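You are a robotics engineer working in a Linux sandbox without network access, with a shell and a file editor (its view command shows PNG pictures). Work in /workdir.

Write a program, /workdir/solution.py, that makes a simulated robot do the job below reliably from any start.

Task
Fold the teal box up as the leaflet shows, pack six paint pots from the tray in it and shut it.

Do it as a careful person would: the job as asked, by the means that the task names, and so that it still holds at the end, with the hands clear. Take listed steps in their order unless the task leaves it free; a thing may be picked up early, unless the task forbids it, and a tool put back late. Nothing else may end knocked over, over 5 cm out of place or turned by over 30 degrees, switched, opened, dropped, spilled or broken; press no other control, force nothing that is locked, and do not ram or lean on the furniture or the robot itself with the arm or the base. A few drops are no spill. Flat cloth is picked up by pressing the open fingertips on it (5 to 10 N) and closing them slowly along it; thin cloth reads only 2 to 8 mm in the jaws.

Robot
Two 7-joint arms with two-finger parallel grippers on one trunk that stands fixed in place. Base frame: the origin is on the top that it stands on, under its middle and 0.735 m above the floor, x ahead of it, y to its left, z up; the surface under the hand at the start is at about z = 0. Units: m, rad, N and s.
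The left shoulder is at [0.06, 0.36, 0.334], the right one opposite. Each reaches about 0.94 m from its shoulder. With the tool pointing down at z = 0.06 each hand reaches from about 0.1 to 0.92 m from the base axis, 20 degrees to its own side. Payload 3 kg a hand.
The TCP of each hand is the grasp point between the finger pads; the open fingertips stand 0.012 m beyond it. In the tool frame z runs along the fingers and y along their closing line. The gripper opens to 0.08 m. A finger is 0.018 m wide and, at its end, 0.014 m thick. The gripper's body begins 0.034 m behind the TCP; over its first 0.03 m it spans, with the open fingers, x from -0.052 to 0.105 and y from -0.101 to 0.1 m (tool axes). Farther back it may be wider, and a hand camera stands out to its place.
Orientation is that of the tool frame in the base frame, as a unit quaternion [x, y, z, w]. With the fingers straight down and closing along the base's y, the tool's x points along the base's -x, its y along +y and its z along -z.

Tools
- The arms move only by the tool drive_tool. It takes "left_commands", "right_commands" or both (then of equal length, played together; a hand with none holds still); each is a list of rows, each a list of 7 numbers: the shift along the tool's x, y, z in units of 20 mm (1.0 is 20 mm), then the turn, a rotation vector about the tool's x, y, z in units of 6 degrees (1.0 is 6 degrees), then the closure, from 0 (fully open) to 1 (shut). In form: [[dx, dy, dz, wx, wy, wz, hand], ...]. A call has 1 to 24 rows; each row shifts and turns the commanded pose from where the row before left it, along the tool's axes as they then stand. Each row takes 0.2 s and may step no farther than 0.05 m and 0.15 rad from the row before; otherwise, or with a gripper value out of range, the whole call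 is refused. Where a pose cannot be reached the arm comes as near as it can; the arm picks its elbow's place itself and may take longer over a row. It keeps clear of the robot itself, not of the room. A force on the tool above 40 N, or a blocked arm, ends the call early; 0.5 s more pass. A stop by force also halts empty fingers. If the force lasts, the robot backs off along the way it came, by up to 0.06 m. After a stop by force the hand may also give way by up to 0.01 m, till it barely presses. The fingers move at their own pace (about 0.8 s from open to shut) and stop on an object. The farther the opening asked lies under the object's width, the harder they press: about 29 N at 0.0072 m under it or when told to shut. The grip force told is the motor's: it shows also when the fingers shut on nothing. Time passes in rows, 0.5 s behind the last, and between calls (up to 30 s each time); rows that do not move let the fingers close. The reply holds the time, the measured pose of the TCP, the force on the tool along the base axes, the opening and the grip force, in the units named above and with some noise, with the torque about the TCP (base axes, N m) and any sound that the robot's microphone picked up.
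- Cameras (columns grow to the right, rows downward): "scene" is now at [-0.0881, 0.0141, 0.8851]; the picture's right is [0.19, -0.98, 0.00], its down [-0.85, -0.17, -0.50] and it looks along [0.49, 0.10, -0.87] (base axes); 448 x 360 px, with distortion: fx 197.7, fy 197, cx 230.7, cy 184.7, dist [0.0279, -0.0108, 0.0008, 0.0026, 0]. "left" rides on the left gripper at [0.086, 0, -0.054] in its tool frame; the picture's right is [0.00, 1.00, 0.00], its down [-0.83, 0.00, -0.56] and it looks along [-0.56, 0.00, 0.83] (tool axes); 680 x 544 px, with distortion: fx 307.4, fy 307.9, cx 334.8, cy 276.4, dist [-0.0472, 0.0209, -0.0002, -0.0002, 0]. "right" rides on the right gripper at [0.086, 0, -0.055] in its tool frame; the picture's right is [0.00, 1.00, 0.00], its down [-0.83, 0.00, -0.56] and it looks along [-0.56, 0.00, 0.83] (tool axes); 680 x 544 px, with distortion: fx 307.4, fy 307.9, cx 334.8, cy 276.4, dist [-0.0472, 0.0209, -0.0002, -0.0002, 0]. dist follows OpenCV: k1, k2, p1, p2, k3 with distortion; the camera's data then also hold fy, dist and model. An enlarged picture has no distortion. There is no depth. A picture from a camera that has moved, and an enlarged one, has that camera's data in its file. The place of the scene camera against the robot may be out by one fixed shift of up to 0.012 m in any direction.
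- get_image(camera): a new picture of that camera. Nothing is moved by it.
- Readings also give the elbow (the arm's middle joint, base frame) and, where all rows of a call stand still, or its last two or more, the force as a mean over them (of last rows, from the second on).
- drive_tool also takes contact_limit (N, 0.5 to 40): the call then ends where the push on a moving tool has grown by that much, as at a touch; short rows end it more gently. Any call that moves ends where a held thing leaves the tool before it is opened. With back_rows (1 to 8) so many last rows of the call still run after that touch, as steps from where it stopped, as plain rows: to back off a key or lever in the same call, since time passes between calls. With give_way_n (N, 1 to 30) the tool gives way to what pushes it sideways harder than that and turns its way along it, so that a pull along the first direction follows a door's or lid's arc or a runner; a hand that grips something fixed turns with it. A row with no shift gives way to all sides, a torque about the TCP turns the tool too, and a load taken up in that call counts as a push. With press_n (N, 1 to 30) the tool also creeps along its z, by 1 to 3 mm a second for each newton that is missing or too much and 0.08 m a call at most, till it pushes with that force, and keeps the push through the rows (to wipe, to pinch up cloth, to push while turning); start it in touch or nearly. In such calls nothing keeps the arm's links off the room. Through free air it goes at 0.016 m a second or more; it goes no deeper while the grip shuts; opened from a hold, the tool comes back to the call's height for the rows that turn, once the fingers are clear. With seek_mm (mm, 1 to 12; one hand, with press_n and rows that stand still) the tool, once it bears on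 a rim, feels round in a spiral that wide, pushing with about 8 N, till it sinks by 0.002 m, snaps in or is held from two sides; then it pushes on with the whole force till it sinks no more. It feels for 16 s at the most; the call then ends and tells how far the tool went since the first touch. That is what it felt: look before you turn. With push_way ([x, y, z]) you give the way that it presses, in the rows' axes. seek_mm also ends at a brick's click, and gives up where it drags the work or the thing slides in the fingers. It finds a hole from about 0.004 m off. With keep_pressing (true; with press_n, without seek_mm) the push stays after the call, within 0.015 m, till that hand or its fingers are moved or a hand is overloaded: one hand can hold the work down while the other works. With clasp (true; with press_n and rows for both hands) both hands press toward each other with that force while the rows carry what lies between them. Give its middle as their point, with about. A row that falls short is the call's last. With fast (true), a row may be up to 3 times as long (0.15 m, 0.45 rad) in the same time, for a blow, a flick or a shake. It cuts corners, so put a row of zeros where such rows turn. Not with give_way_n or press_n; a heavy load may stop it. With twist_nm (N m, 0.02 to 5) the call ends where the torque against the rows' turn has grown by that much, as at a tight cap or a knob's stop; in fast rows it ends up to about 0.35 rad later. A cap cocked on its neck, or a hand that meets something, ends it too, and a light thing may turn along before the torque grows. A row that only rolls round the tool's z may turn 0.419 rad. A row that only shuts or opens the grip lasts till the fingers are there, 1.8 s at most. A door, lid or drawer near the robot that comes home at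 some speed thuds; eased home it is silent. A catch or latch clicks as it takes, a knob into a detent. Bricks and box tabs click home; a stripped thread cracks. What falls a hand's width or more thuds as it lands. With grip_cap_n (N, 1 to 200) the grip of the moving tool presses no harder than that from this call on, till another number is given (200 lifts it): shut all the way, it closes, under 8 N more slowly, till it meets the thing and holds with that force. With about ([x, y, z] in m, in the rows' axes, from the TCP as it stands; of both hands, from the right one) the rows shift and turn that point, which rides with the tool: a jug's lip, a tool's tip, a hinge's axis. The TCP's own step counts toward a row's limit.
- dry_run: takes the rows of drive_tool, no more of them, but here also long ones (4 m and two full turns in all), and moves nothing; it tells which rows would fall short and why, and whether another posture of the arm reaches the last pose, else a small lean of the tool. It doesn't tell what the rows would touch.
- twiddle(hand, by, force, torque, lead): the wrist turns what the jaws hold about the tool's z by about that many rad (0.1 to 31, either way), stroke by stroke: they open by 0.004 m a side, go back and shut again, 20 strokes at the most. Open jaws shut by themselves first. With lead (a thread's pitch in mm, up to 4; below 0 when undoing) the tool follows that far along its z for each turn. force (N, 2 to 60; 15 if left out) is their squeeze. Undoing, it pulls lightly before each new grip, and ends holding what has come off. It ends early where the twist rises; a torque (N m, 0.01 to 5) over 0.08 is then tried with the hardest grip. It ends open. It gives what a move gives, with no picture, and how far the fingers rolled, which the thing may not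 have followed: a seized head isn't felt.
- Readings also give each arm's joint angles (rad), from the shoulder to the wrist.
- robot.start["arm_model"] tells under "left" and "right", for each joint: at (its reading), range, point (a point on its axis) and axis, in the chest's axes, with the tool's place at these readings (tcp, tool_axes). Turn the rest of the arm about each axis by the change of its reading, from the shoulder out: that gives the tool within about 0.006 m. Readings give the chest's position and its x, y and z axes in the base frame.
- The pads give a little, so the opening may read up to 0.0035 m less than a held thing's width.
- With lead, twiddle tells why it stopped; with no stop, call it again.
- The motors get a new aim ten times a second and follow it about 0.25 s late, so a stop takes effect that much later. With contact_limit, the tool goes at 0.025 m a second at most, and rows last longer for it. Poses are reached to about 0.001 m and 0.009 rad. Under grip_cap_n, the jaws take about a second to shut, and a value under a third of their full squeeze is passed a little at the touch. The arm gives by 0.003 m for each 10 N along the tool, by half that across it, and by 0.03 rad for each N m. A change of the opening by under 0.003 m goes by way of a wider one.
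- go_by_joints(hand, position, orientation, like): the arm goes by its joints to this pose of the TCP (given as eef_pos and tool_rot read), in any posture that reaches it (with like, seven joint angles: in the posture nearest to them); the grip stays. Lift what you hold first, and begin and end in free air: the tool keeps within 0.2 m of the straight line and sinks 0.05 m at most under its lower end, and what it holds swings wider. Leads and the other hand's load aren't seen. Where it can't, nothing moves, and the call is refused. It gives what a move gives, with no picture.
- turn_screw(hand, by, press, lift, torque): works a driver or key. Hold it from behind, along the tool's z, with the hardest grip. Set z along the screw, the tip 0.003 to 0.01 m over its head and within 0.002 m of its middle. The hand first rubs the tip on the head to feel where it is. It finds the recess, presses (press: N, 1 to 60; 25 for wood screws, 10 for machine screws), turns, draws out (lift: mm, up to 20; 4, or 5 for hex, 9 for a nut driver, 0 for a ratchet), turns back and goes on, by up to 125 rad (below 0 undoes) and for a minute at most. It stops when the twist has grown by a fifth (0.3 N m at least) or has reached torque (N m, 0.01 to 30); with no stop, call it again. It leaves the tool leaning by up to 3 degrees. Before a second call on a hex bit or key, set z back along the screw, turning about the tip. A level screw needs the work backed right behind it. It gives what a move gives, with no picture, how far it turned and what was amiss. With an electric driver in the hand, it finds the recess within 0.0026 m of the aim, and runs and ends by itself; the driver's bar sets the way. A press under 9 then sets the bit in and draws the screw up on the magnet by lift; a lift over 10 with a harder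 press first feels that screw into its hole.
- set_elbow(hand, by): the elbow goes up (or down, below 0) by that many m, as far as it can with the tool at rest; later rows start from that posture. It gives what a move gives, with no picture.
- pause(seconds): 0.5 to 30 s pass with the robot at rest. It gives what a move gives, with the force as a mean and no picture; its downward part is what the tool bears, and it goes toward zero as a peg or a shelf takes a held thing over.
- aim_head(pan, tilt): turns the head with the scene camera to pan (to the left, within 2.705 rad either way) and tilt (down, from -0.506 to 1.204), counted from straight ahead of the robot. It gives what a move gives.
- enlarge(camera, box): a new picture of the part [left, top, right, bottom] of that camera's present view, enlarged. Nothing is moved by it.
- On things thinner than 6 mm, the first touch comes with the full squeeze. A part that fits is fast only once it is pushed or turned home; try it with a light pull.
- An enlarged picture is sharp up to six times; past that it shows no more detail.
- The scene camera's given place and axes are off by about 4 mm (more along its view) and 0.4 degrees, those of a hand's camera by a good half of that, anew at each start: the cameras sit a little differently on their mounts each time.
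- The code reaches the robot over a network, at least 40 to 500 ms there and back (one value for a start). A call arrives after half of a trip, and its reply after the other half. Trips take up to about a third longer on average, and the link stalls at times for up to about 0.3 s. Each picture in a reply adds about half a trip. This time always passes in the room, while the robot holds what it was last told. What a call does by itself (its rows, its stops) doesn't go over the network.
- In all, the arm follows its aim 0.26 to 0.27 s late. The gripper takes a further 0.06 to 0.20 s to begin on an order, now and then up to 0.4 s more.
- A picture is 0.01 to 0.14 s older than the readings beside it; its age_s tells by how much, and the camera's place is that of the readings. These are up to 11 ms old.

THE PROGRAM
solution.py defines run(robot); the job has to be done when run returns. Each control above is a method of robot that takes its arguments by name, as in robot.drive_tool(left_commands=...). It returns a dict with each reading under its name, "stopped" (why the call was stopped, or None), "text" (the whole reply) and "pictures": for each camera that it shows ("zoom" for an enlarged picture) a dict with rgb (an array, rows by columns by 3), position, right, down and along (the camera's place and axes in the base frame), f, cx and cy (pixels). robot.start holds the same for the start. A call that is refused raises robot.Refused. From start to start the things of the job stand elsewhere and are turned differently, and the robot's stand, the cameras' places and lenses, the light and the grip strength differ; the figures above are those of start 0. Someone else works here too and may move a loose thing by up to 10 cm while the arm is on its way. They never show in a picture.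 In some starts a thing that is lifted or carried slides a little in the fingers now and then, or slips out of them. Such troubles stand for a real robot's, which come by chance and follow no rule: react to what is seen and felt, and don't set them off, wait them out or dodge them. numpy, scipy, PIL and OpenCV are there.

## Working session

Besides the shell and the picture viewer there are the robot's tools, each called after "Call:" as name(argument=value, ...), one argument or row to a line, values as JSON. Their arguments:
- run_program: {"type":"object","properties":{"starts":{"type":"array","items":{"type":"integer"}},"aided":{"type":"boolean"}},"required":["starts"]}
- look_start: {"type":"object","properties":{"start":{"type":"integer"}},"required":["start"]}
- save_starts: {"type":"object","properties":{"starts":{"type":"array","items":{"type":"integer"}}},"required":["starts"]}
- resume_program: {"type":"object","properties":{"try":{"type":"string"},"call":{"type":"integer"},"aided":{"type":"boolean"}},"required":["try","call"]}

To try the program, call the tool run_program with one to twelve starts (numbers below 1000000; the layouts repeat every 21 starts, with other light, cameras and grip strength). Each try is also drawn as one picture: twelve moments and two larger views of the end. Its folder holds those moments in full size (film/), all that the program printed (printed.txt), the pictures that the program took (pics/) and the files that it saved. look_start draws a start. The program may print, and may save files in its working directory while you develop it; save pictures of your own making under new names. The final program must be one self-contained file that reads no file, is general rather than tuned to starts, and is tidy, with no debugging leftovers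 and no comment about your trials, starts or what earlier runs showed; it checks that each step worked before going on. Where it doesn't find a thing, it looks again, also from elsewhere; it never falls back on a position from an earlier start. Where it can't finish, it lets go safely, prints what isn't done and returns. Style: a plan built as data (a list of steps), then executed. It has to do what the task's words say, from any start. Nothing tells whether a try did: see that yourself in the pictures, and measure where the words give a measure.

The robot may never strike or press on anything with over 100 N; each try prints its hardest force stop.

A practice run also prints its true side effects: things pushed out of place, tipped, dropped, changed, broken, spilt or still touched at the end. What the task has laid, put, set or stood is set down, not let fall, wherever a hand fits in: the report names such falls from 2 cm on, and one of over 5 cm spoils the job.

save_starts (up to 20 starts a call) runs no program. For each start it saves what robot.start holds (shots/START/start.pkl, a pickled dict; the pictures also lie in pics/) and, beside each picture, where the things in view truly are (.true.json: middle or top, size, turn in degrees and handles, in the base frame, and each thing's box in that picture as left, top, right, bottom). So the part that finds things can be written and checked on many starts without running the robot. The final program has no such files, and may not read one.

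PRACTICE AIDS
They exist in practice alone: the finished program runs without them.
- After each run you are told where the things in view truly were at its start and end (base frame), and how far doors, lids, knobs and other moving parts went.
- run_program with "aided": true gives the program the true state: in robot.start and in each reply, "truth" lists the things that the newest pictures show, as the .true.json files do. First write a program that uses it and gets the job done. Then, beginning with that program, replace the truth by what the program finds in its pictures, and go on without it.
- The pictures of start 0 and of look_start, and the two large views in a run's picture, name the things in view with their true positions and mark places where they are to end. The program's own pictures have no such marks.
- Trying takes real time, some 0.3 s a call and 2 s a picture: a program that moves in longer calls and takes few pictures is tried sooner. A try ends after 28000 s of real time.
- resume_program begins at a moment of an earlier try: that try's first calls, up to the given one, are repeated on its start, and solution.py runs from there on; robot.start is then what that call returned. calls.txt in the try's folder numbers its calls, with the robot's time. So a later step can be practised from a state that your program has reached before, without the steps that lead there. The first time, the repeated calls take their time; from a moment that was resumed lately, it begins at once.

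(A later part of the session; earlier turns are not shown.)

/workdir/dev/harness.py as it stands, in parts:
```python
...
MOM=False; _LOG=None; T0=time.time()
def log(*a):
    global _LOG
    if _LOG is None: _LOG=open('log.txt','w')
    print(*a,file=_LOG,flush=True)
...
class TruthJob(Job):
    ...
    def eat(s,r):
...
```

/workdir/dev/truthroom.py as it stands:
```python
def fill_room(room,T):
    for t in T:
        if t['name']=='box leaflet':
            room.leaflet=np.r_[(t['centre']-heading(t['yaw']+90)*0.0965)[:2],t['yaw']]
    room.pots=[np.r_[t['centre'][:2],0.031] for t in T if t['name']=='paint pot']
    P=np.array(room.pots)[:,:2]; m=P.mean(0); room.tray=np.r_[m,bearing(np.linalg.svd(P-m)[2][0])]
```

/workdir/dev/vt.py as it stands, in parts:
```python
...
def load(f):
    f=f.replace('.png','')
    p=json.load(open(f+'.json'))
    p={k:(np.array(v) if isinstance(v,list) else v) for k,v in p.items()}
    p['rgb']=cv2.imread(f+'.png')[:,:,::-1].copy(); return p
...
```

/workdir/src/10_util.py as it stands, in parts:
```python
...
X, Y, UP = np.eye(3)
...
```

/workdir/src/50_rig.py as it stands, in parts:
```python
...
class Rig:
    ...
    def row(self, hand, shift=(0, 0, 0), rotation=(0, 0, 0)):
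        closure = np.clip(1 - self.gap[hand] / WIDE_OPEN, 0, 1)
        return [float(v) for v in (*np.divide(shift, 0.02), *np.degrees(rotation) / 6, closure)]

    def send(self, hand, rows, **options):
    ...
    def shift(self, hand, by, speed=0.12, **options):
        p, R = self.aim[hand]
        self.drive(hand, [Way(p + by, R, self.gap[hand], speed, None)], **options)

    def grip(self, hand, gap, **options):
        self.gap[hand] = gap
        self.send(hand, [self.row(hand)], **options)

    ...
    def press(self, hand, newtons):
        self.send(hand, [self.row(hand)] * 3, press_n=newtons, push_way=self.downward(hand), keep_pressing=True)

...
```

```bash
cd /workdir; cat dev/harness.py dev/mk.py dev/go.sh dev/lg.sh dev/mock.py dev/env.py dev/x.py dev/mont.py dev/base.py dev/vt.py; ls runs | tail -8; ls runs/038_start11 runs/038_start11/*/ | head -80
```

```text
# ---- dev harness
import pickle,os,time,traceback
np.set_printoptions(suppress=True,precision=3,linewidth=200)
MOM=False; _LOG=None; T0=time.time()
def log(*a):
    global _LOG
    if _LOG is None: _LOG=open('log.txt','w')
    print(*a,file=_LOG,flush=True)
SHORT={n:''.join(w[0] for w in n.split()).upper() for n in PANELS}; SHORT.update({'lid':'LID','lid flap':'FLAP'})
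class Spy:
    def __init__(s,robot,start): s.r=robot; s.start=start; s.Refused=robot.Refused; s.n=N0; s.job=None
    def __getattr__(s,name):
        def call(**kw):
            s.n+=1; j=s.job
            try: r=getattr(s.r,name)(**kw)
            except s.Refused as e:
                pickle.dump((s.n,name,kw,str(e)),open('rec.pkl','ab')); log(s.n,'REFUSED',name,e); raise
            pickle.dump((s.n,name,kw,{k:v for k,v in r.items() if k!='pictures'}),open('rec.pkl','ab'))
            if name in('drive_tool','go_by_joints') and j and j.box:
                h=kw.get('hand') or ('left' if 'left_commands' in kw else 'right'); B=j.box.axes
                f=lambda h:np.round(np.array(r.get(h+'_mean force',r[h+'_force']))@B,1)
                ex=[l for l in r['text'].split('\n') if not l.startswith(('time','left_','right_','chest','head','left joints','right joints','stops so'))]
                if name=='go_by_joints': log('%d t%.0f %s swing dq=%.2f'%(s.n,r['time'],h[0],abs(np.array(r[h+'_joint angles'])-kw['like']).max()),*ex)
                else: log('%d t%.0f %s'%(s.n,r['time'],h[0]),np.round(j.box.local(np.array(r[h+'_eef_pos'])),1),'F',f(h),'M',np.round(np.array(r.get(h+'_mean moment',r[h+'_moment']))@B,2) if MOM else '','o%.1f'%(r[h+'_opening']*1000),'h%.0f'%f(OTHER[h])[2],*ex)
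            return r
        return call
def project_(p,P):
    d=np.asarray(P,float)-p['position']; z=d@p['along']
    return np.array([p['cx']+p['f']*(d@p['right'])/z,p['cy']+p['f']*(d@p['down'])/z])
class TruthJob(Job):
    def __init__(s,robot):
        st=dict(robot.start)
        if 'arm_model' not in st: st['arm_model']=MODEL
        if 'left_eef_pos' not in st: st.update(robot.pause(seconds=0.5))
        s.spy=Spy(robot,st); super().__init__(s.spy); s.spy.job=s
        s.box=None
        if STATE: s.box=Box(*STATE['place'],STATE['folds']); s.room.leaflet=np.array(STATE['leaflet']); s.room.tray=np.array(STATE['tray']); s.room.pots=[np.array(p) for p in STATE['pots']]; s.sp=s.spy.get_image(camera='scene')['pictures']['scene']
        else: fill_room(s.room,st['truth']); s.eat(st); s.sp=st['pictures']['scene']
    def eat(s,r):
        out=[]
        for t in r.get('truth') or []:
            if t['name']=='teal box': s.box=Box(*t['centre'][:2],t['yaw'],s.box.folds if s.box else {}); out.append('@%s%s'%(s.box.place,' tilt%d'%t['tilt'] if t['tilt'] else ''))
        for t in r.get('truth') or []:
            if t['name'][9:] in PANELS and 'now' in t:
                n=t['name'][9:]; a=t['now'] if abs(t['now'])>1.5 else 0
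                if abs(a-s.shown.get(n,0))>1.2: out.append('%s=%.0f'%(SHORT[n],a)); s.shown[n]=a
                s.box.folds[n]=a
        log('    T',*out)
    shown={}; cams=()
    def look(s,*a,at=(0,30,20),w=45):
        for c in s.cams: s.eat(s.spy.get_image(camera=c))
        u,v=project_(s.sp,s.box.world(at)); s.eat(s.spy.enlarge(camera='scene',box=[int(u-w),int(v-w*0.8),int(u+w),int(v+w*0.8)]))
    def begin(s,*options):
        for o in options:
            w=o.path.legs[1][0]; R=w.R
            log('  opt %s c%.2f p%s cam%.0f lean%s gap%d'%(o.hand[0],o.cost,np.round(w.p[:2]),bearing(R[:,0]),np.round(np.degrees(-R[:2,2])),w.gap))
        return super().begin(*options)
    def mark(s,tag):
        log('==',tag,'call',s.spy.n,'real %.0f cpu %.0f'%(time.time()-T0,time.process_time()))
        with open('states.txt','a') as f: print(repr((s.spy.n,dict(place=s.box.place.tolist(),folds={k:float(v) for k,v in s.box.folds.items()},leaflet=s.room.leaflet.tolist(),tray=s.room.tray.tolist(),pots=[p.tolist() for p in s.room.pots]))),file=f)
    def rise(s):
        for h in HANDS:
            p,R=s.rig.aim[h]
            if p[2]<0.31: s.rig.shift(h,(0.31-p[2])*UP)
        s.park()
    def park(s): s.let_go(); assert s.travel([(h,s.parked(h),0) for h in HANDS])
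def run(robot):
    try: main(TruthJob(robot))
    except Exception: log(traceback.format_exc()[-500:])
# usage: mk.py exp.py [runprefix call]
import sys,glob,pickle,os
os.chdir('/workdir')
s=''.join(open(f).read() for f in sorted(glob.glob('src/*.py')))
state=None; n0=0
if len(sys.argv)>2:
    n0=int(sys.argv[3]); S=dict(eval(l) for l in open(glob.glob('runs/'+sys.argv[2]+'*')[0]+'/states.txt')); state=S[min(S,key=lambda k:abs(k-n0))]
s+='\nMODEL=%r\nSTATE=%r\nN0=%d\n'%(pickle.load(open('shots/0/start.pkl','rb'))['arm_model'],state,n0)
s+=open('dev/truthroom.py').read()+open('dev/harness.py').read()+open(sys.argv[1]).read()
open('solution.py','w').write(s)
#!/bin/bash
# go.sh START [run call]: mock, then build; a failed mock leaves a program that does nothing
cd /workdir; set -o pipefail
if python3 dev/mock.py dev/x.py "$@" 2>&1 | tail -${T:-8}; then python3 dev/mk.py dev/x.py $2 $3; else echo 'def run(robot): pass' > solution.py; fi; date +%T
#!/bin/bash
cd /workdir; d=$(ls -d runs/${1}* | tail -1); echo $d $(date +%T); cat $d/log.txt | grep -v 'swing dq=0.0[0-9]$' | grep -v '^ *[~^]*$' | grep -v '^ *T$' | sed "s/  */ /g; s/\[ /[/g; s/ \]/]/g; s/'//g; s/\. / /g; s/\.\]/]/g" | cut -c1-260
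exec(open('/workdir/dev/env.py').read())
class Fake:
    class Refused(Exception): pass
    def __init__(s,i):
        s.start=start(i); s.arms={h:Arm(s.start['arm_model'][h],np.array([0,0,0.334])) for h in HANDS}
        s.q={h:np.array(s.start[h+'_joint angles']) for h in HANDS}; s.o={h:0.08 for h in HANDS}; s.t=0; s.n=0
        s.aim={h:[a[0] for a in s.arms[h].tool_pose(s.q[h][None])] for h in HANDS}
    def reply(s):
        r=dict(stopped=None,text='',time=s.t); s.n+=1
        for h in HANDS:
            p,R=s.aim[h]; r.update({h+'_eef_pos':p,h+'_tool_rot':Rotation.from_matrix(R).as_quat(),h+'_joint angles':s.q[h],h+'_opening':s.o[h],h+'_force':[0,0,0]})
        return r
    def drive_tool(s,**kw):
        for h in HANDS:
            rows=kw.get(h+'_commands',[]); assert len(rows)<=24
            for i,r in enumerate(rows):
                p,R=s.aim[h]; assert length(np.array(r[:3]))<=2.5 and length(np.array(r[3:6]))<1.43
                s.aim[h]=p,R=p+R@r[:3]*0.02,R@Rotation.from_rotvec(np.array(r[3:6])*6,degrees=True).as_matrix(); s.o[h]=0.08*(1-r[6]); s.t+=0.2
                if i%3==2 or i==len(rows)-1:
                    s.q[h]=s.arms[h].follow(s.q[h][None],p[None],R[None])[0]; assert s.arms[h].slack(s.q[h])>-0.02,(h,s.q[h])
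        s.t+=0.8; return s.reply()
    def go_by_joints(s,hand,position,orientation,like):
        s.t+=1.3+abs(s.q[hand]-like).max(); s.q[hand]=np.array(like); s.aim[hand]=np.array(position),Rotation.from_quat(orientation).as_matrix(); return s.reply()
class MockJob(Job):
    quiet=False
    def __init__(s,i):
        s.fake=Fake(i); super().__init__(s.fake); T=things(i); fill_room(s.room,T); t=[t for t in T if t['name']=='teal box'][0]; s.box=Box(*t['centre'][:2],t['yaw']); s.t0=time.time()
    def look(s,*a,**k): pass
    def mark(s,tag): print('==',tag,'t=%.0f calls %d cpu %.0f'%(s.fake.t,s.fake.n,time.time()-s.t0),s.box.place,flush=True)
    def begin(s,*options):
        out=[]
        for o in options:
            w=o.path.legs[1][0]; R=w.R
            out.append(' %s c%.2f p%s cam%.0f lean%s gap%d'%(o.hand[0],o.cost,np.round(w.p[:2]),bearing(R[:,0]),np.round(np.degrees(-R[:2,2])),w.gap))
        ok=super().begin(*options)
        if not s.quiet: print(*out,'' if ok else 'NO ROUTE')
        return ok
    def rise(s):
        for h in HANDS:
            p,R=s.rig.aim[h]
            if p[2]<0.31: s.rig.shift(h,(0.31-p[2])*UP)
        s.park()
    def park(s): s.let_go(); assert s.travel([(h,s.parked(h),0) for h in HANDS])
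log=print
if __name__=='__main__' and len(sys.argv)>2:
    exec(open(sys.argv[1]).read()); j=MockJob(int(sys.argv[2]))
    if len(sys.argv)>3:
        S=dict(eval(l) for l in open(glob.glob('runs/'+sys.argv[3]+'*')[0]+'/states.txt')); st=S[min(S,key=lambda k:abs(k-int(sys.argv[4])))]
        j.rise(); j.box=Box(*st['place'],st['folds']); j.room.pots=[np.array(p) for p in st['pots']]
    main(j)
import sys,glob,pickle,time,json,os
os.chdir('/workdir')
for f in sorted(glob.glob('/workdir/src/*.py')): exec(compile(open(f).read(),f,'exec'))
np.set_printoptions(suppress=True,precision=3,linewidth=200)
def start(i): return pickle.load(open(f'shots/{i}/start.pkl','rb'))
def things(i):
    T=[]
    for c in ('scene','left','right'):
        for t in json.load(open(f'shots/{i}/pics/000_{c}.true.json'))['things']:
            if 'centre' in t and not any(u['name']==t['name'] and u['centre']==t['centre'] for u in T): T.append(t)
    return T
exec(open('dev/truthroom.py').read())
def world(i):
    s=start(i); arms={h:Arm(s['arm_model'][h],np.array([0,0,0.334])) for h in HANDS}
    room=Room([a.points[0] for a in arms.values()]); T=things(i); fill_room(room,T)
    t=[t for t in T if t['name']=='teal box'][0]
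    return Planner(arms,room),Box(*t['centre'][:2],t['yaw'])
def main(j):
    j.front(); j.let_go(); j.mark('front')
    j.roll(); j.let_go(); j.mark('rolled')
    j.pry('right lid wing',(-15,0,15),((-60,150),(20,250))); j.let_go(); j.mark('pried')
    j.sweep('right lid wing',(-15,0,15),((-65,142),(0,255)),165); j.let_go(); j.mark('swept')
import sys,glob,cv2,numpy as np,os
# usage: mont.py run cols scale pattern...
run=sorted(glob.glob('/workdir/runs/'+sys.argv[1]+'*'))[-1]; cols=int(sys.argv[2]); w=int(sys.argv[3])
fs=[f for p in sys.argv[4:] for f in sorted(glob.glob(run+'/'+p))]
ims=[]
for f in fs:
    im=cv2.imread(f); im=cv2.resize(im,(w,int(w*0.8)),interpolation=cv2.INTER_AREA if im.shape[1]>w else cv2.INTER_CUBIC)
    im=(255*(im/255.)**0.7).astype(np.uint8)
    cv2.putText(im,os.path.basename(f)[:-4],(3,14),0,0.45,(0,255,255),1); ims.append(im)
while len(ims)%cols: ims.append(ims[0]*0)
cv2.imwrite('/workdir/my/m.jpg',np.vstack([np.hstack(ims[i:i+cols]) for i in range(0,len(ims),cols)]),[1,88]); print(len(fs))
import numpy as np, cv2, pickle, os, json, time
from scipy.spatial.transform import Rotation as Rot
np.set_printoptions(suppress=True,precision=4,linewidth=200)
def unit(v):
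    v=np.asarray(v,float); return v/np.linalg.norm(v)
def frame(z,x):
    z=unit(z); x=np.asarray(x,float); x=unit(x-z*(x@z)); return np.column_stack([x,np.cross(z,x),z])
def Rz(a): return Rot.from_euler('z',a).as_matrix()
def project(p,P):
    d=np.asarray(P,float)-p['position']; z=d@p['along']
    x=(d@p['right'])/z; y=(d@p['down'])/z
    if p.get('dist') is not None:
        k1,k2,p1,p2,k3=p['dist']; r2=x*x+y*y; g=1+k1*r2+k2*r2*r2+k3*r2**3
        x,y=x*g+2*p1*x*y+p2*(r2+2*x*x), y*g+p1*(r2+2*y*y)+2*p2*x*y
    return np.stack([p['cx']+p['f']*x,p['cy']+p.get('fy',p['f'])*y],-1)
_LOG=None
def log(*a):
    global _LOG
    if _LOG is None: _LOG=open('log.txt','w')
    print(*a,file=_LOG,flush=True)
import sys; sys.path.insert(0,'/workdir/dev')
from base import *
def load(f):
    f=f.replace('.png','')
    p=json.load(open(f+'.json'))
    p={k:(np.array(v) if isinstance(v,list) else v) for k,v in p.items()}
    p['rgb']=cv2.imread(f+'.png')[:,:,::-1].copy(); return p
def rectify(p,c,B,xr,yr,res,z=0.003):
    xs=np.arange(xr[0],xr[1],res); ys=np.arange(yr[1],yr[0],-res)
    X,Y=np.meshgrid(xs,ys); P=np.stack([X,Y,np.full_like(X,z)],-1)@B.T+c
    uv=project(p,P).astype(np.float32)
    return cv2.remap(p['rgb'],uv[...,0],uv[...,1],cv2.INTER_CUBIC)
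def save(f,rgb,g=1): cv2.imwrite('/workdir/my/'+f,np.clip(rgb[:,:,::-1].astype(float)*g,0,255).astype(np.uint8))
031_start11
032_start11
033_start11
034_start11
035_start11
036_start11
037_start11
038_start11
runs/038_start11:
calls.txt
film
film.png
log.txt
pics
printed.txt
rec.pkl
solution.py
states.txt

runs/038_start11/film/:
00_267s.png
01_282s.png
02_298s.png
03_314s.png
04_333s.png
05_353s.png
06_384s.png
07_405s.png
08_431s.png
09_455s.png
10_481s.png
11_482s.png

runs/038_start11/pics/:
243_scene.json
243_scene.png
253_zoom.json
253_zoom.png
255_zoom.json
255_zoom.png
263_zoom.json
263_zoom.png
268_zoom.json
268_zoom.png
270_zoom.json
270_zoom.png
272_zoom.json
272_zoom.png
274_zoom.json
274_zoom.png
276_zoom.json
276_zoom.png
279_zoom.json
279_zoom.png
297_zoom.json
297_zoom.png
```

```bash
cd /workdir; dev/lg.sh 038; python3 dev/mont.py 038 3 500 'pics/268*.png' 'pics/27*.png'; python3 - <<'E'
import json
for t in json.load(open('/workdir/shots/11/pics/000_scene.true.json'))['things']:
    if 'box' in t['name']: print(t)
E
```

```text
runs/038_start11 19:24:18
 opt l c0.68 p[-30 95] cam-155 lean[29 5] gap80
 opt r c0.30 p[-15 -189] cam-90 lean[-0 -12] gap0
203 t394 r [-15 -204.4 95.7] F [0.2 0 -0.2] M o0.1 h0
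204 t396 l [-29.9 94.6 25.4] F [-0.3 0.3 -0.2] M o80.0 h-0
205 t398 l [-29.8 94.9 21.4] F [-3.8 2.1 18.9] M o79.7 h0
206 t403 r [-14.7 -79 91.4] F [-1.1 -1.9 1.9] M o0.1 h24
207 t405 r [-14.1 -46.9 84.8] F [0.2 -1.7 1.2] M o0.1 h24
 T @[0.354 0.202 -2] IW=54 LBE=75 WT=10 FW=94 LFE=104 RFE=106 RBE=75
209 t408 r [-14.5 -159.7 126.6] F [0.2 1.1 -1.3] M o0.1 h24
 T @[0.355 0.202 -2] IW=30 WT=0 LS=74 FW=46
211 t410 l [-30.5 93.9 101.8] F [-0.8 -0 -0.3] M o80.2 h-0
== front call 211 real 187 cpu 2
 opt l c1.74 p[0 90] cam90 lean[-0 21] gap42
 opt r c0.19 p[0 -170] cam0 lean[-0 -0] gap36
215 t420 r [-0.2 -202.9 122.2] F [-0.1 -0.1 0] M o36.5 h0
216 t424 l [0.4 89.9 55.1] F [0.8 1 7.7] M o41.1 h0
217 t425 l [0.4 90.3 53.8] F [-0.6 1.3 9.2] M o40.4 h-0
 T @[0.355 0.202 -2] tilt1 LBE=76 RBE=77 LS=92 RS=90
219 t431 r [0 -81.6 87.1] F [-0.7 -3.1 0.7] M o35.6 h11
220 t436 r [0.5 -71.1 33.6] F [-1.5 -0.7 11.4] M o14.4 h12
221 t438 r [0.3 -73.1 31.4] F [-1.2 -4.1 10.1] M o10.2 h12
 T @[0.355 0.201 -2] IW=125 FW=91 WT=51 RFE=90 LFE=90
223 t440 r [0.6 -72.6 30.8] F [-3.3 -7.6 14.5] M o9.3 h12
 T @[0.355 0.201 -2] IW=121 WT=58
225 t443 r [1.4 -72.6 22.7] F [-2.2 -9.6 17.6] M o9.2 h12
 T @[0.355 0.202 -2] IW=120 WT=60
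227 t445 r [1.6 -73.4 22.4] F [-4 -13.8 29] M o9.2 h12
 T @[0.355 0.202 -2]
229 t447 r [1.7 -73.4 22.4] F [-4.4 -13.8 29.6] M o8.6 h12
 T @[0.355 0.202 -2] WT=61
231 t448 r [1.7 -72 22.2] F [-2 -11.3 26.1] M o60.2 h12
232 t450 r [-3.4 -74.3 85.9] F [0.8 -0.9 0.8] M o60.2 h12
 T @[0.352 0.196 -4] tilt5 IW=73 WT=35 BW=5 FW=51 RBE=74 RFE=88 LFE=88
234 t452 l [0.3 95.2 133.6] F [-0.2 -0.2 -0.6] M o41.5 h1
== rolled call 234 real 239 cpu 2
 opt r c1.12 p[-56 176] cam-109 lean[15 -16] gap80
 opt l c1.06 p[142 230] cam-90 lean[-0 27] gap0
238 t463 r [-56.4 175.9 118.5] F [-0.1 -0.1 -0] M o79.9 h-0
239 t464 l [142.7 229.6 97.1] F [0 -0.2 0.1] M o0.0 h-0
240 t466 r [-56.6 174.9 37.1] F [0.2 0.1 -0.2] M o79.9 h-0
241 t468 r [-56 176.1 29.8] F [-2 -2.7 10.4] M o78.9 h-0
242 t470 l [142.8 230.4 17.4] F [0.4 0.5 -0.5] M o0.0 h26
243 t471 l [141.7 229.9 15.2] F [-0.4 0.1 2.3] M o0.0 h25
244 t472 l [141.7 229.9 15.2] F [-0.2 -1.1 2.3] M o0.0 h25
245 t474 l [141.7 229.9 15.2] F [0.6 -0.9 3] M o0.0 h25
246 t475 l [142.8 230.3 15.2] F [-1.1 0.8 3.4] M o0.0 h25
247 t477 l [132.3 232.4 16.3] F [14 4 0.2] M o0.0 h25
248 t481 l [129.3 229.8 98.8] F [-0.1 0.2 -0.2] M o0.0 h25
 T @[0.355 0.197 -3] LBE=72 BW=0 RLW=24 RBE=72 LS=78
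250 t482 r [-54.6 171.6 99.6] F [-0.2 -0.3 -0.6] M o79.8 h0
ns)
 File "solution.py", line 438, in drive
 self.send(hand, rows + [self.row(hand)] * rest, **options)
 File "solution.py", line 427, in send
 self.check_aim(hand)
 File "solution.py", line 469, in check_aim
 raise Failed(f"the {hand} hand fell short of its aim")
<run_path>.Failed: the right hand fell short of its aim
6
{'name': 'teal box', 'centre': [0.196, 0.149, 0.002], 'size': [0.168, 0.153, 0.003], 'yaw': -61.0, 'tilt': 0, 'foot_top_z': [0.0, 0.003], 'box': [200, 166, 240, 201]}
{'name': 'teal box inside', 'top': [0.197, 0.15, 0.003], 'size': [0.141, 0.116], 'yaw': -61.0}
{'name': 'box leaflet', 'centre': [0.641, 0.166, 0.133], 'size': [0.42, 0.193, 0.265], 'yaw': -101.0, 'tilt': 0, 'foot_top_z': [0.0, 0.265], 'box': [196, 55, 284, 139]}
{'name': 'teal box right lid wing', 'centre': [0.421, 0.161, 0.002], 'handles': [[0.439, 0.153, 0.002]], 'moves': 'turns', 'axis': [-0.87, -0.49, 0.0], 'pivot': [0.409, 0.177, 0.002], 'now': 0.0, 'shut_open': [90.0, 0.0], 'box': [221, 138, 232, 157]}
{'name': 'teal box right back ear', 'centre': [0.338, 0.103, 0.002], 'handles': [[0.355, 0.117, 0.002]], 'moves': 'turns', 'axis': [0.49, -0.87, 0.0], 'pivot': [0.313, 0.089, 0.002], 'now': 0.0, 'shut_open': [90.0, 0.0], 'box': [229, 155, 240, 167]}
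```

View /workdir/my/m.jpg

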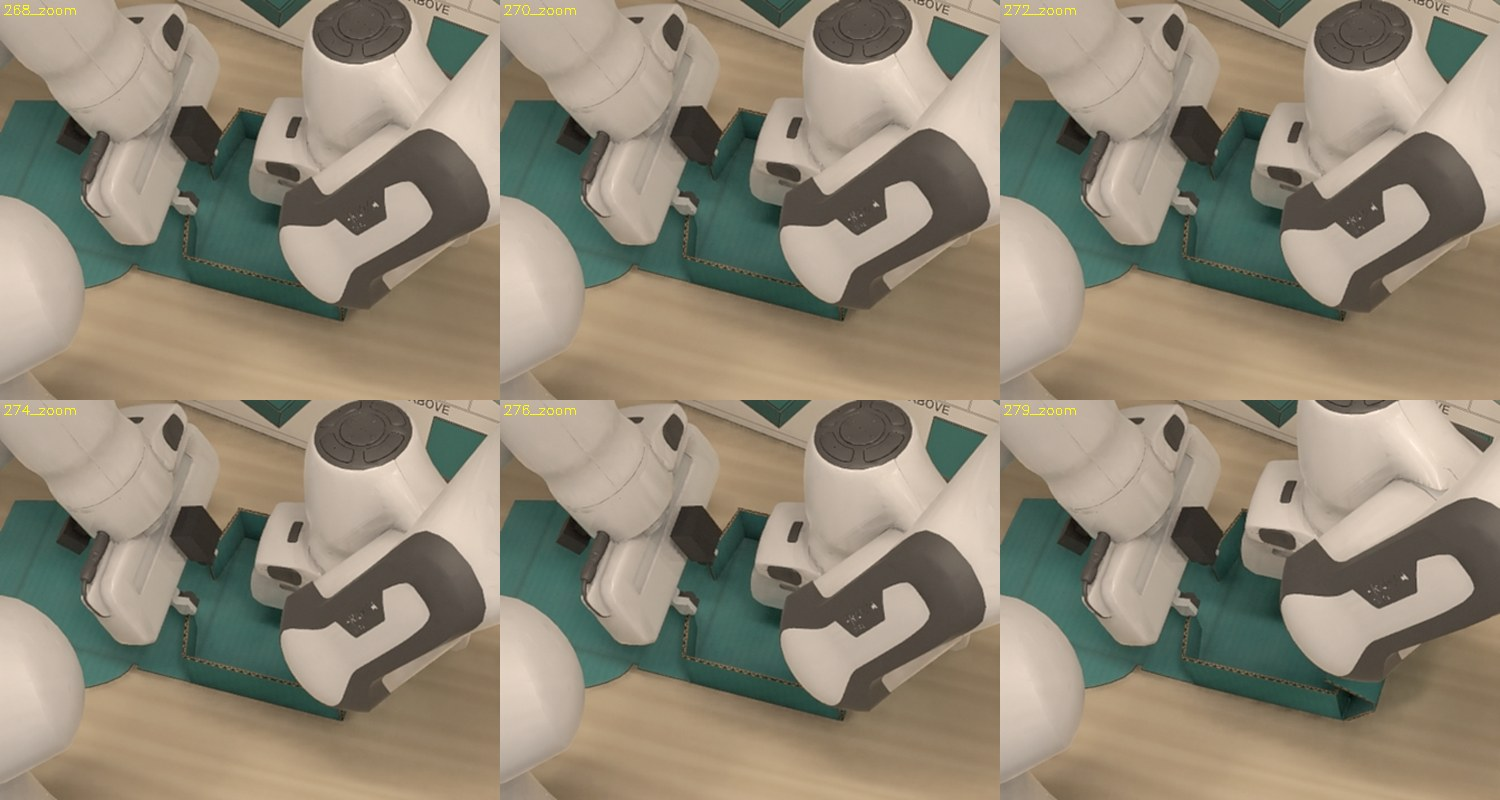

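```bash
cd /workdir; cat > dev/x.py <<'E'
def main(j):
    r=j.rig; h='right'
    def L(): j.eat(j.spy.get_image(camera='right'))
    r.check_aim=lambda h:None
    L()
    r.gap[h]=15
    r.send(h,[r.row(h)]*12,press_n=30,keep_pressing=True); L()
    for g in (10,16,9,14):
        r.gap[h]=g; r.send(h,[r.row(h)]*10,press_n=30,keep_pressing=True); L()
    r.gap[h]=5; r.send(h,[r.row(h)]*10,press_n=30,keep_pressing=True); L()
    log(r.now['text'])
    r.grip(h,40); L()
    r.shift(h,0.01*UP); L()
E
python3 dev/mk.py dev/x.py 038 220
```

```text
(no output)
```

Call:
resume_program(
  try="038_start11",
  call=220,
  aided=true,
)

```text
start 11: the program ran to its end; ended at 455 s after 13 calls; force stops 1, the hardest at 40 N; side effects: paint box front is still touched; paint box inner is still touched; paint box right back ear is still touched; paint box left back ear is still touched; paint box roll is still touched; picture: runs/039_start11/film.png
truly, at the start (base frame, m): teal box middle [0.196, 0.149, 0.002], turned -61.0 degrees; paint pot middle [0.165, -0.119, 0.018], turned -57.0 degrees; teal box inside top [0.197, 0.15, 0.003], turned -61.0 degrees; paint pot middle [0.257, -0.151, 0.018], turned -55.0 degrees; paint pot middle [0.101, -0.149, 0.018], turned -85.0 degrees; paint pot middle [0.13, -0.21, 0.018], turned -71.0 degrees; paint pot middle [0.193, -0.181, 0.018], turned -83.0 degrees; paint pot middle [0.228, -0.09, 0.018], turned -69.0 degrees; folded blue t-shirt middle [0.326, -0.467, 0.031], turned -89.0 degrees; folded green t-shirt middle [0.328, -0.463, 0.01], turned -91.0 degrees; box leaflet middle [0.641, 0.166, 0.133], turned -101.0 degrees; teal box right lid wing middle [0.421, 0.161, 0.002], turned to 0.0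 degrees (shut 90.0, open 0.0); teal box right back ear middle [0.338, 0.103, 0.002], turned to 0.0 degrees (shut 90.0, open 0.0)
truly, at the end (base frame, m): teal box middle [0.356, 0.202, 0.002], turned -2.0 degrees; paint pot middle [0.165, -0.119, 0.018], turned -57.0 degrees; teal box inside top [0.356, 0.203, 0.003], turned -2.0 degrees; paint pot middle [0.257, -0.151, 0.018], turned -55.0 degrees; paint pot middle [0.101, -0.149, 0.018], turned -85.0 degrees; paint pot middle [0.13, -0.21, 0.018], turned -71.0 degrees; paint pot middle [0.193, -0.181, 0.018], turned -83.0 degrees; paint pot middle [0.228, -0.09, 0.018], turned -69.0 degrees; teal box front wall middle [0.352, 0.125, 0.027], turned to 90.0 degrees (shut 90.0, open 0.0); teal box inner wall middle [0.353, 0.132, 0.03], turned to 110.2 degrees (shut 90.0, open 0.0); teal box wall top middle [0.353, 0.129, 0.054], turned to 69.9 degrees (shut 90.0, open 0.0); teal box right front ear middle [0.407, 0.126, 0.026], turned to 89.6 degrees (shut 90.0, open 0.0); teal box back wall middle [0.36, 0.304, 0.002], turned to 0.1 degrees (shut 90.0, open 0.0); teal box left back ear middle [0.303, 0.284, 0.026], turned to 75.6 degrees (shut 90.0, open 0.0); teal box right back ear middle [0.414, 0.279, 0.026], turned to 76.2 degrees (shut 90.0, open 0.0); teal box right side middle [0.439, 0.198, 0.027], turned to 91.7 degrees (shut 90.0, open 0.0)
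truly, parts that move: teal box right lid wing turns from 90 (shut) to 0 (open) degrees: 0 at the start, 0 to 0.3 on the way, 0.3 at the end; teal box right back ear turns from 90 (shut) to 0 (open) degrees: 0 at the start, 0 to 77.1 on the way, 76.2 at the end; teal box inner wall turns from 90 (shut) to 0 (open) degrees: 25.4 at the start, 25.4 to 129.9 on the way, 110.2 at the end; teal box left back ear turns from 90 (shut) to 0 (open) degrees: 74.8 at the start, 74.7 to 76.7 on the way, 75.6 at the end; teal box back wall turns from 90 (shut) to 0 (open) degrees: 0 at the start, 0 to 0.7 on the way, 0.1 at the end; teal box wall top turns from 90 (shut) to 0 (open) degrees: 0.5 at the start, 0.5 to 70.5 on the way, 69.9 at the end; teal box right side turns from 90 (shut) to 0 (open) degrees: 79.4 at the start, 75 to 91.7 on the way, 91.7 at the end; teal box front wall turns from 90 (shut) to 0 (open) degrees: 0.7 at the start, 0.7 to 94.1 on the way, 90 at the end
```

```bash
cd /workdir; dev/lg.sh; python3 dev/mont.py 039 3 500 'pics/*right.png'
```

```text
runs/039_start11 19:27:50
 T @[0.355 0.201 -2] IW=129 FW=91 WT=40 RFE=90 LBE=75 RBE=76 RS=92
223 t440 r [-0.2 -69.2 24] F [-5.4 -4.4 25.8] M o16.2 h12
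 T @[0.355 0.201 -2] IW=126 WT=43
225 t443 r [0.2 -71.2 23.5] F [-6.5 -9.5 29.8] M o12.4 h12
 T @[0.355 0.201 -2] IW=124 WT=50
227 t446 r [0.7 -69.5 21.9] F [-4.6 -5.4 28.5] M o16.5 h12
 T @[0.355 0.202 -2] IW=100 WT=70
229 t449 r [1 -71.9 21.8] F [-4.7 -10.1 30.3] M o12.5 h12
 T @[0.355 0.202 -2] IW=105
231 t452 r [1.1 -71.1 21.7] F [-4.6 -9.1 29.7] M o14.5 h12
 T @[0.356 0.202 -2]
233 t455 r [0.3 -73.6 22] F [-2.5 -10.9 30.5] M o9.4 h12 stopped in row 10 (right hand): the force on the tool passed its limit at 40 N (the readings are from after the stop); the commanded pose is now the measured one
l(**{hand + "_commands": rows[i:i + 24]}, **options),
 may_stop="contact_limit" in options)
 File "solution.py", line 413, in take
 raise Failed(reply["stopped"])
<run_path>.Failed: stopped in row 10 (right hand): the force on the tool passed its limit at 40 N (the readings are from after the stop); the commanded pose is now the measured one
6
```

View /workdir/my/m.jpg

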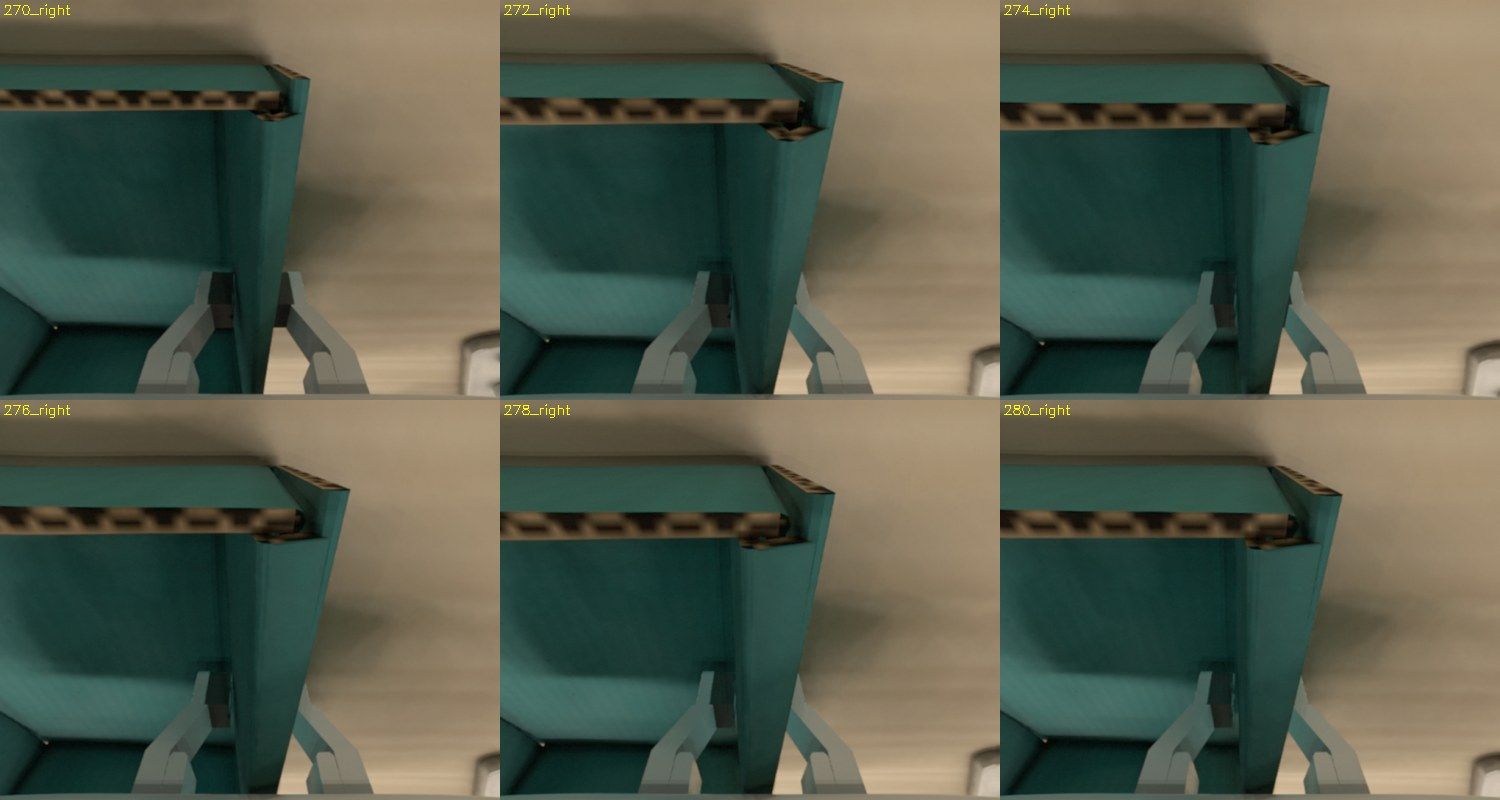

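```bash
cd /workdir; cat > dev/x.py <<'E'
def main(j):
    global MOM; MOM=True
    r=j.rig; h='right'
    def L(): j.eat(j.spy.get_image(camera='right'))
    r.check_aim=lambda h:None
    r.gap[h]=10
    r.send(h,[r.row(h)]*12,press_n=30,keep_pressing=True); L()
    r.gap['left']=48; r.press('left',12); j.eat(j.spy.get_image(camera='left'))
    for g in (17,11,20,26):
        r.gap[h]=g; r.send(h,[r.row(h)]*10,press_n=30,keep_pressing=True); L()
    r.gap[h]=12; r.send(h,[r.row(h)]*10,press_n=28,keep_pressing=True); L()
    r.gap[h]=7; r.send(h,[r.row(h)]*10,press_n=26,keep_pressing=True); L(); j.eat(j.spy.get_image(camera='left'))
    r.gap[h]=16; r.send(h,[r.row(h)]*10,press_n=26,keep_pressing=True); L()
    r.grip(h,40); L()
    r.shift(h,0.01*UP); L()
E
python3 dev/mk.py dev/x.py 038 220
```

```text
(no output)
```

Call:
resume_program(
  try="038_start11",
  call=220,
  aided=true,
)

```text
start 11: the program ran to its end; ended at 458 s after 16 calls; force stops 1, the hardest at 40 N; side effects: paint box front is still touched; paint box inner is still touched; paint box right back ear is still touched; paint box left back ear is still touched; paint box roll is still touched; picture: runs/040_start11/film.png
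truly, at the start (base frame, m): teal box middle [0.196, 0.149, 0.002], turned -61.0 degrees; paint pot middle [0.165, -0.119, 0.018], turned -57.0 degrees; teal box inside top [0.197, 0.15, 0.003], turned -61.0 degrees; paint pot middle [0.257, -0.151, 0.018], turned -55.0 degrees; paint pot middle [0.101, -0.149, 0.018], turned -85.0 degrees; paint pot middle [0.13, -0.21, 0.018], turned -71.0 degrees; paint pot middle [0.193, -0.181, 0.018], turned -83.0 degrees; paint pot middle [0.228, -0.09, 0.018], turned -69.0 degrees; folded blue t-shirt middle [0.326, -0.467, 0.031], turned -89.0 degrees; folded green t-shirt middle [0.328, -0.463, 0.01], turned -91.0 degrees; box leaflet middle [0.641, 0.166, 0.133], turned -101.0 degrees; teal box right lid wing middle [0.421, 0.161, 0.002], turned to 0.0 degrees (shut 90.0, open 0.0); teal box right back ear middle [0.338, 0.103, 0.002], turned to 0.0 degrees (shut 90.0, open 0.0)
truly, at the end (base frame, m): teal box middle [0.355, 0.203, 0.002], turned -2.0 degrees; paint pot middle [0.165, -0.119, 0.018], turned -57.0 degrees; teal box inside top [0.355, 0.205, 0.003], turned -2.0 degrees; paint pot middle [0.257, -0.151, 0.018], turned -55.0 degrees; paint pot middle [0.101, -0.149, 0.018], turned -85.0 degrees; paint pot middle [0.13, -0.21, 0.018], turned -71.0 degrees; paint pot middle [0.193, -0.181, 0.018], turned -83.0 degrees; paint pot middle [0.228, -0.09, 0.018], turned -69.0 degrees; teal box front wall middle [0.352, 0.127, 0.027], turned to 90.0 degrees (shut 90.0, open 0.0); teal box inner wall middle [0.352, 0.133, 0.03], turned to 110.4 degrees (shut 90.0, open 0.0); teal box wall top middle [0.352, 0.13, 0.054], turned to 69.7 degrees (shut 90.0, open 0.0); teal box right front ear middle [0.408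, 0.128, 0.028], turned to 89.6 degrees (shut 90.0, open 0.0); teal box back wall middle [0.359, 0.306, 0.002], turned to 0.0 degrees (shut 90.0, open 0.0); teal box left back ear middle [0.301, 0.286, 0.028], turned to 76.4 degrees (shut 90.0, open 0.0); teal box right back ear middle [0.415, 0.281, 0.028], turned to 77.0 degrees (shut 90.0, open 0.0); teal box right side middle [0.44, 0.2, 0.027], turned to 88.3 degrees (shut 90.0, open 0.0)
truly, parts that move: teal box right lid wing turns from 90 (shut) to 0 (open) degrees: 0 at the start, 0 to 0 on the way, 0 at the end; teal box right back ear turns from 90 (shut) to 0 (open) degrees: 0 at the start, 0 to 77 on the way, 77 at the end; teal box inner wall turns from 90 (shut) to 0 (open) degrees: 129.9 at the start, 100.8 to 129.9 on the way, 110.4 at the end; teal box front wall turns from 90 (shut) to 0 (open) degrees: 90.6 at the start, 90 to 90.6 on the way, 90 at the end; teal box wall top turns from 90 (shut) to 0 (open) degrees: 37.7 at the start, 37.7 to 71.1 on the way, 69.7 at the end; teal box back wall turns from 90 (shut) to 0 (open) degrees: 0.2 at the start, 0 to 0.2 on the way, 0 at the end; teal box right front ear turns from 90 (shut) to 0 (open) degrees: 90.1 at the start, 89.6 to 90.1 on the way, 89.6 at the end; teal box left front ear turns from 90 (shut) to 0 (open) degrees: 90.1 at the start, 90 to 90.1 on the way, 90 at the end
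```

```bash
cd /workdir; dev/lg.sh
```

```text
runs/040_start11 19:36:32
222 t440 r [1.4 -72.4 22.9] F [-4.1 -11.3 27.5] M [-0.18 0.06 -0.18] o11.3 h12
 T @[0.355 0.202 -2] FW=90 IW=120 WT=56 RFE=90 LFE=90 LBE=75 RBE=76
224 t442 l [0.6 91.5 55.3] F [-0.6 4.4 14.6] M [-0.01 0.01 0] o46.0 h30
 T @[0.355 0.202 -2] IW=117 WT=59 LBE=74 RBE=74 RS=88
226 t445 r [1.6 -70.5 21.7] F [-2.3 -7.9 29.5] M [0.29 0.27 0.09] o16.4 h13
 T @[0.355 0.202 -2] IW=101 WT=71
228 t448 r [1.7 -70.8 21.8] F [-1.9 -7.8 29.8] M [0.12 0.03 -0.06] o14.6 h13
 T @[0.355 0.202 -2] IW=102
230 t451 r [1.8 -70.5 21.8] F [-2.3 -7.8 29.7] M [0.27 0.29 0.07] o20.3 h13
 T @[0.355 0.202 -2]
232 t454 r [1.9 -70.3 21.7] F [-2.6 -8.2 30.5] M [0.28 0.34 0.04] o26.4 h12
 T @[0.355 0.202 -2]
234 t457 r [2 -70.6 21.8] F [-1.5 -6.6 27.9] M [0.02 -0.2 -0.22] o14.7 h13
 T @[0.355 0.202 -2] RBE=76
236 t458 r [1.6 -72.2 22] F [-2.1 -13.3 39.1] M [0 0.15 -0.05] o8.8 h13 stopped in row 2 (right hand): the force on the tool passed its limit at 40 N (the readings are from after the stop); the commanded pose is now the measured one
ol(**{hand + "_commands": rows[i:i + 24]}, **options),
 may_stop="contact_limit" in options)
 File "solution.py", line 413, in take
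 raise Failed(reply["stopped"])
<run_path>.Failed: stopped in row 2 (right hand): the force on the tool passed its limit at 40 N (the readings are from after the stop); the commanded pose is now the measured one
```

```bash
cd /workdir; python3 - <<'E'
import pickle,glob
keys=set()
for f in sorted(glob.glob('runs/*/rec.pkl')):
    F=open(f,'rb')
    while 1:
        try: e=pickle.load(F)
        except Exception: break
        r=e[-1]
        if isinstance(r,dict):
            keys|=set(r)
            t=r.get('text','')
            if any(w in t for w in('click','sound','thud','heard')): print(f,e[0],t[-200:])
print(keys)
E
ls runs/040*/pics; python3 dev/mont.py 040 2 750 'pics/*left.png' 'pics/28[2-9]*right.png'
```

```text
{'right_still pressing with', 'right_mean force', 'right_grip_force', 'left_eef_pos', 'chest axes', 'left_mean force', 'truth', 'time', 'stopped', 'left_tool_rot', '4.98 times; it has an f, cx and cy of its own', 'stopped in row 5 (right hand)', 'head pan, tilt', 'taken', 'right_tool_rot', 'left_grip_force', 'right_moment', "left joints allow a turn about the tool's z of", 'left_opening', 'right_force', '4.97 times; it has an f, cx and cy of its own', 'right_joint angles', 'left_force', "right joints allow a turn about the tool's z of", 'text', 'chest position', 'stopped in row 2 (right hand)', 'stopped in row 17 (right hand)', 'right_opening', 'left_still pressing with', 'stops so far', 'right_elbow', 'left_elbow', 'right_eef_pos', 'stopped in row 20 (right hand)', 'left_joint angles', 'left_moment', 'stopped in row 10 (right hand)'}
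270_scene.json
270_scene.png
272_right.json
272_right.png
274_left.json
274_left.png
276_right.json
276_right.png
278_right.json
278_right.png
280_right.json
280_right.png
282_right.json
282_right.png
284_right.json
284_right.png
3
```

View /workdir/my/m.jpg

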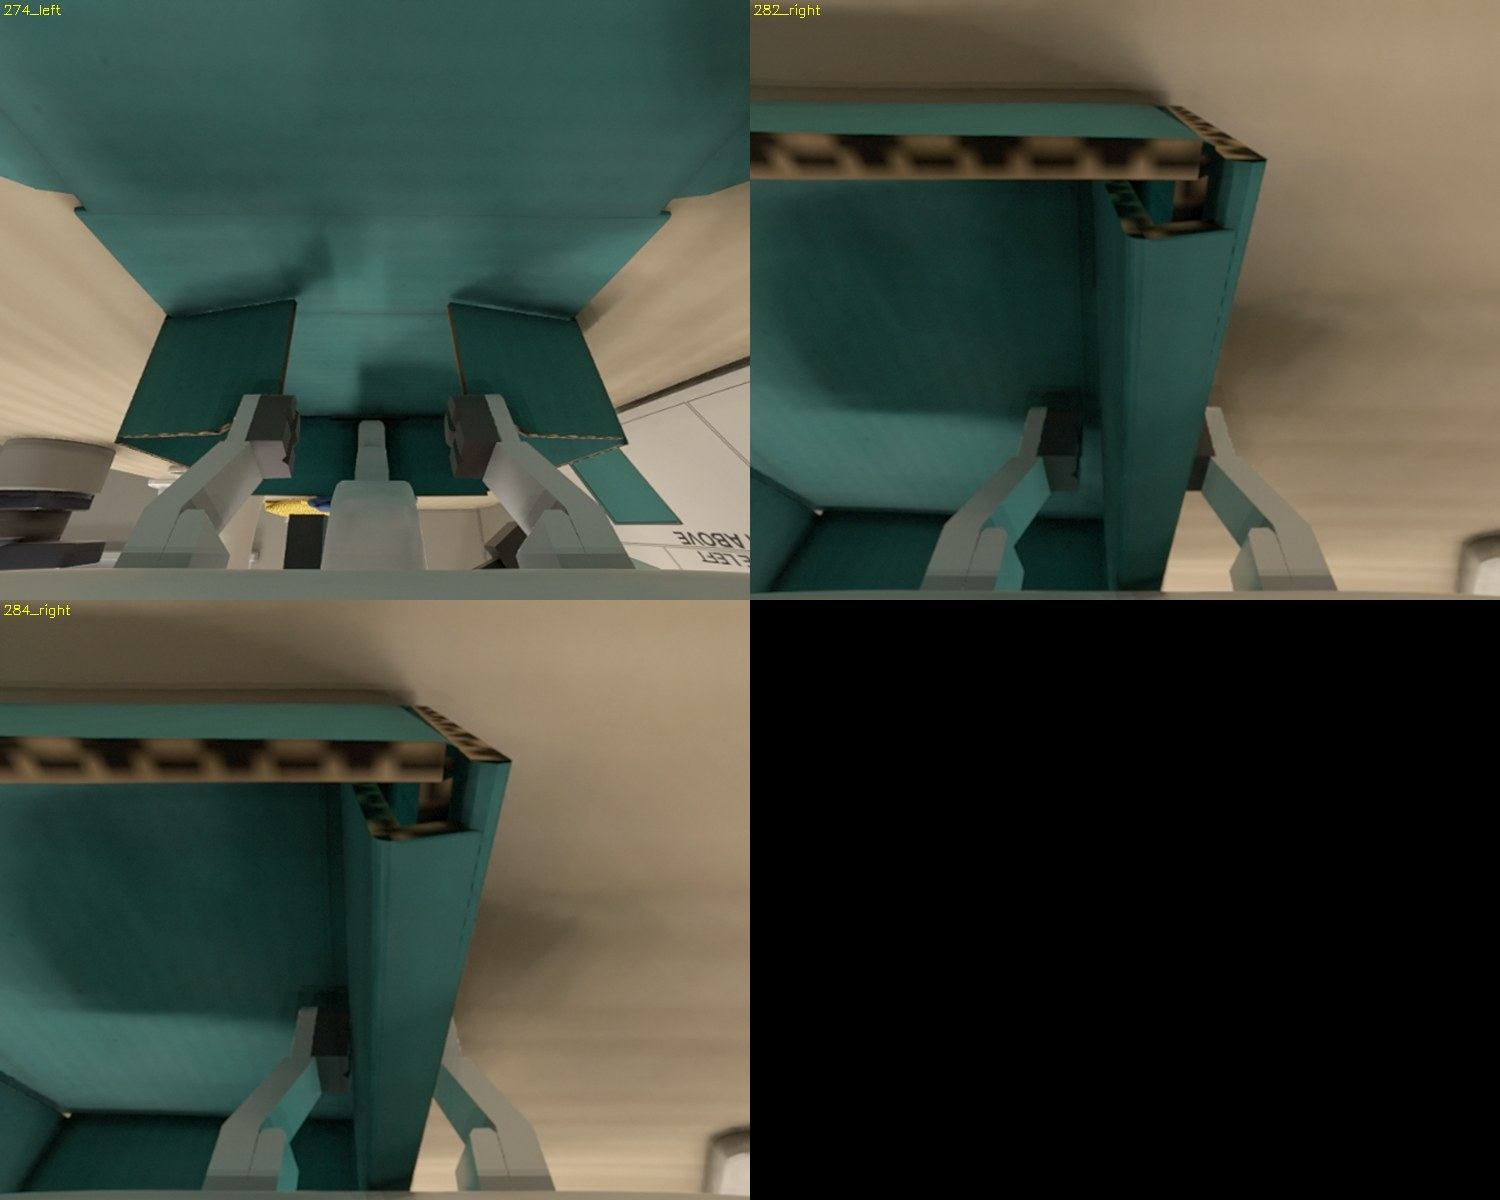

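```bash
cd /workdir; cat dev/t2.py; ls my | head -50; python3 - <<'E'
import pickle,glob
F=open(glob.glob('runs/040*/rec.pkl')[0],'rb')
last=None
while 1:
    try: e=pickle.load(F)
    except Exception: break
    if e[-1].get('truth'): last=e
for t in last[-1]['truth']:
    if 'wall' in t['name']: print(t)
E
```

```text
import sys; sys.path.insert(0,'dev')
from vt import *
ims=[]
for i in range(20):
    p=load(f'shots/{i}/pics/000_scene')
    B=Rz(-np.pi/2); res=0.003
    im=rectify(p,np.zeros(3),B,(-0.62,0.43),(-0.15,0.75),res,0.0).copy()
    im=(255*(im/255.)**0.7).astype(np.uint8)
    px=lambda P:(int((-P[1]+0.62)/res),int((0.75-P[0])/res))
    for t in json.load(open(f'shots/{i}/pics/000_scene.true.json'))['things']:
        if t['name']=='box leaflet':
            R=Rz(np.radians(t['yaw'])); cv2.polylines(im,[np.array([px(t['centre']+R@[a*0.21,b*0.0965,0]) for a,b in((1,1),(1,-1),(-1,-1),(-1,1))])],True,(255,0,0))
    for x in np.arange(0,0.7,0.1):
        for y in np.arange(-0.4,0.61,0.1): cv2.circle(im,px([x,y]),2 if abs(y)<1e-6 else 1,(255,255,0),-1)
    cv2.putText(im,str(i),(5,20),0,0.7,(255,255,0),2); ims.append(im)
save('a.jpg',np.vstack([np.hstack(ims[r*5:r*5+5]) for r in range(4)]))
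a.jpg
a.png
b.png
m.jpg
sceneA.png
sceneB.png
{'name': 'teal box front wall', 'centre': [0.352, 0.127, 0.027], 'moves': 'turns', 'axis': [-1.0, 0.04, 0.0], 'pivot': [0.352, 0.127, 0.002], 'now': 90.0, 'shut_open': [90.0, 0.0]}
{'name': 'teal box inner wall', 'centre': [0.352, 0.133, 0.03], 'handles': [[0.352, 0.133, 0.013]], 'moves': 'turns', 'axis': [-1.0, 0.04, 0.0], 'pivot': [0.352, 0.133, 0.055], 'now': 110.3, 'shut_open': [90.0, 0.0]}
{'name': 'teal box wall top', 'centre': [0.352, 0.13, 0.054], 'moves': 'turns', 'axis': [-1.0, 0.04, 0.0], 'pivot': [0.352, 0.127, 0.053], 'now': 69.7, 'shut_open': [90.0, 0.0]}
{'name': 'teal box back wall', 'centre': [0.359, 0.306, 0.002], 'moves': 'turns', 'axis': [1.0, -0.04, 0.0], 'pivot': [0.358, 0.28, 0.002], 'now': 0.0, 'shut_open': [90.0, 0.0]}
```

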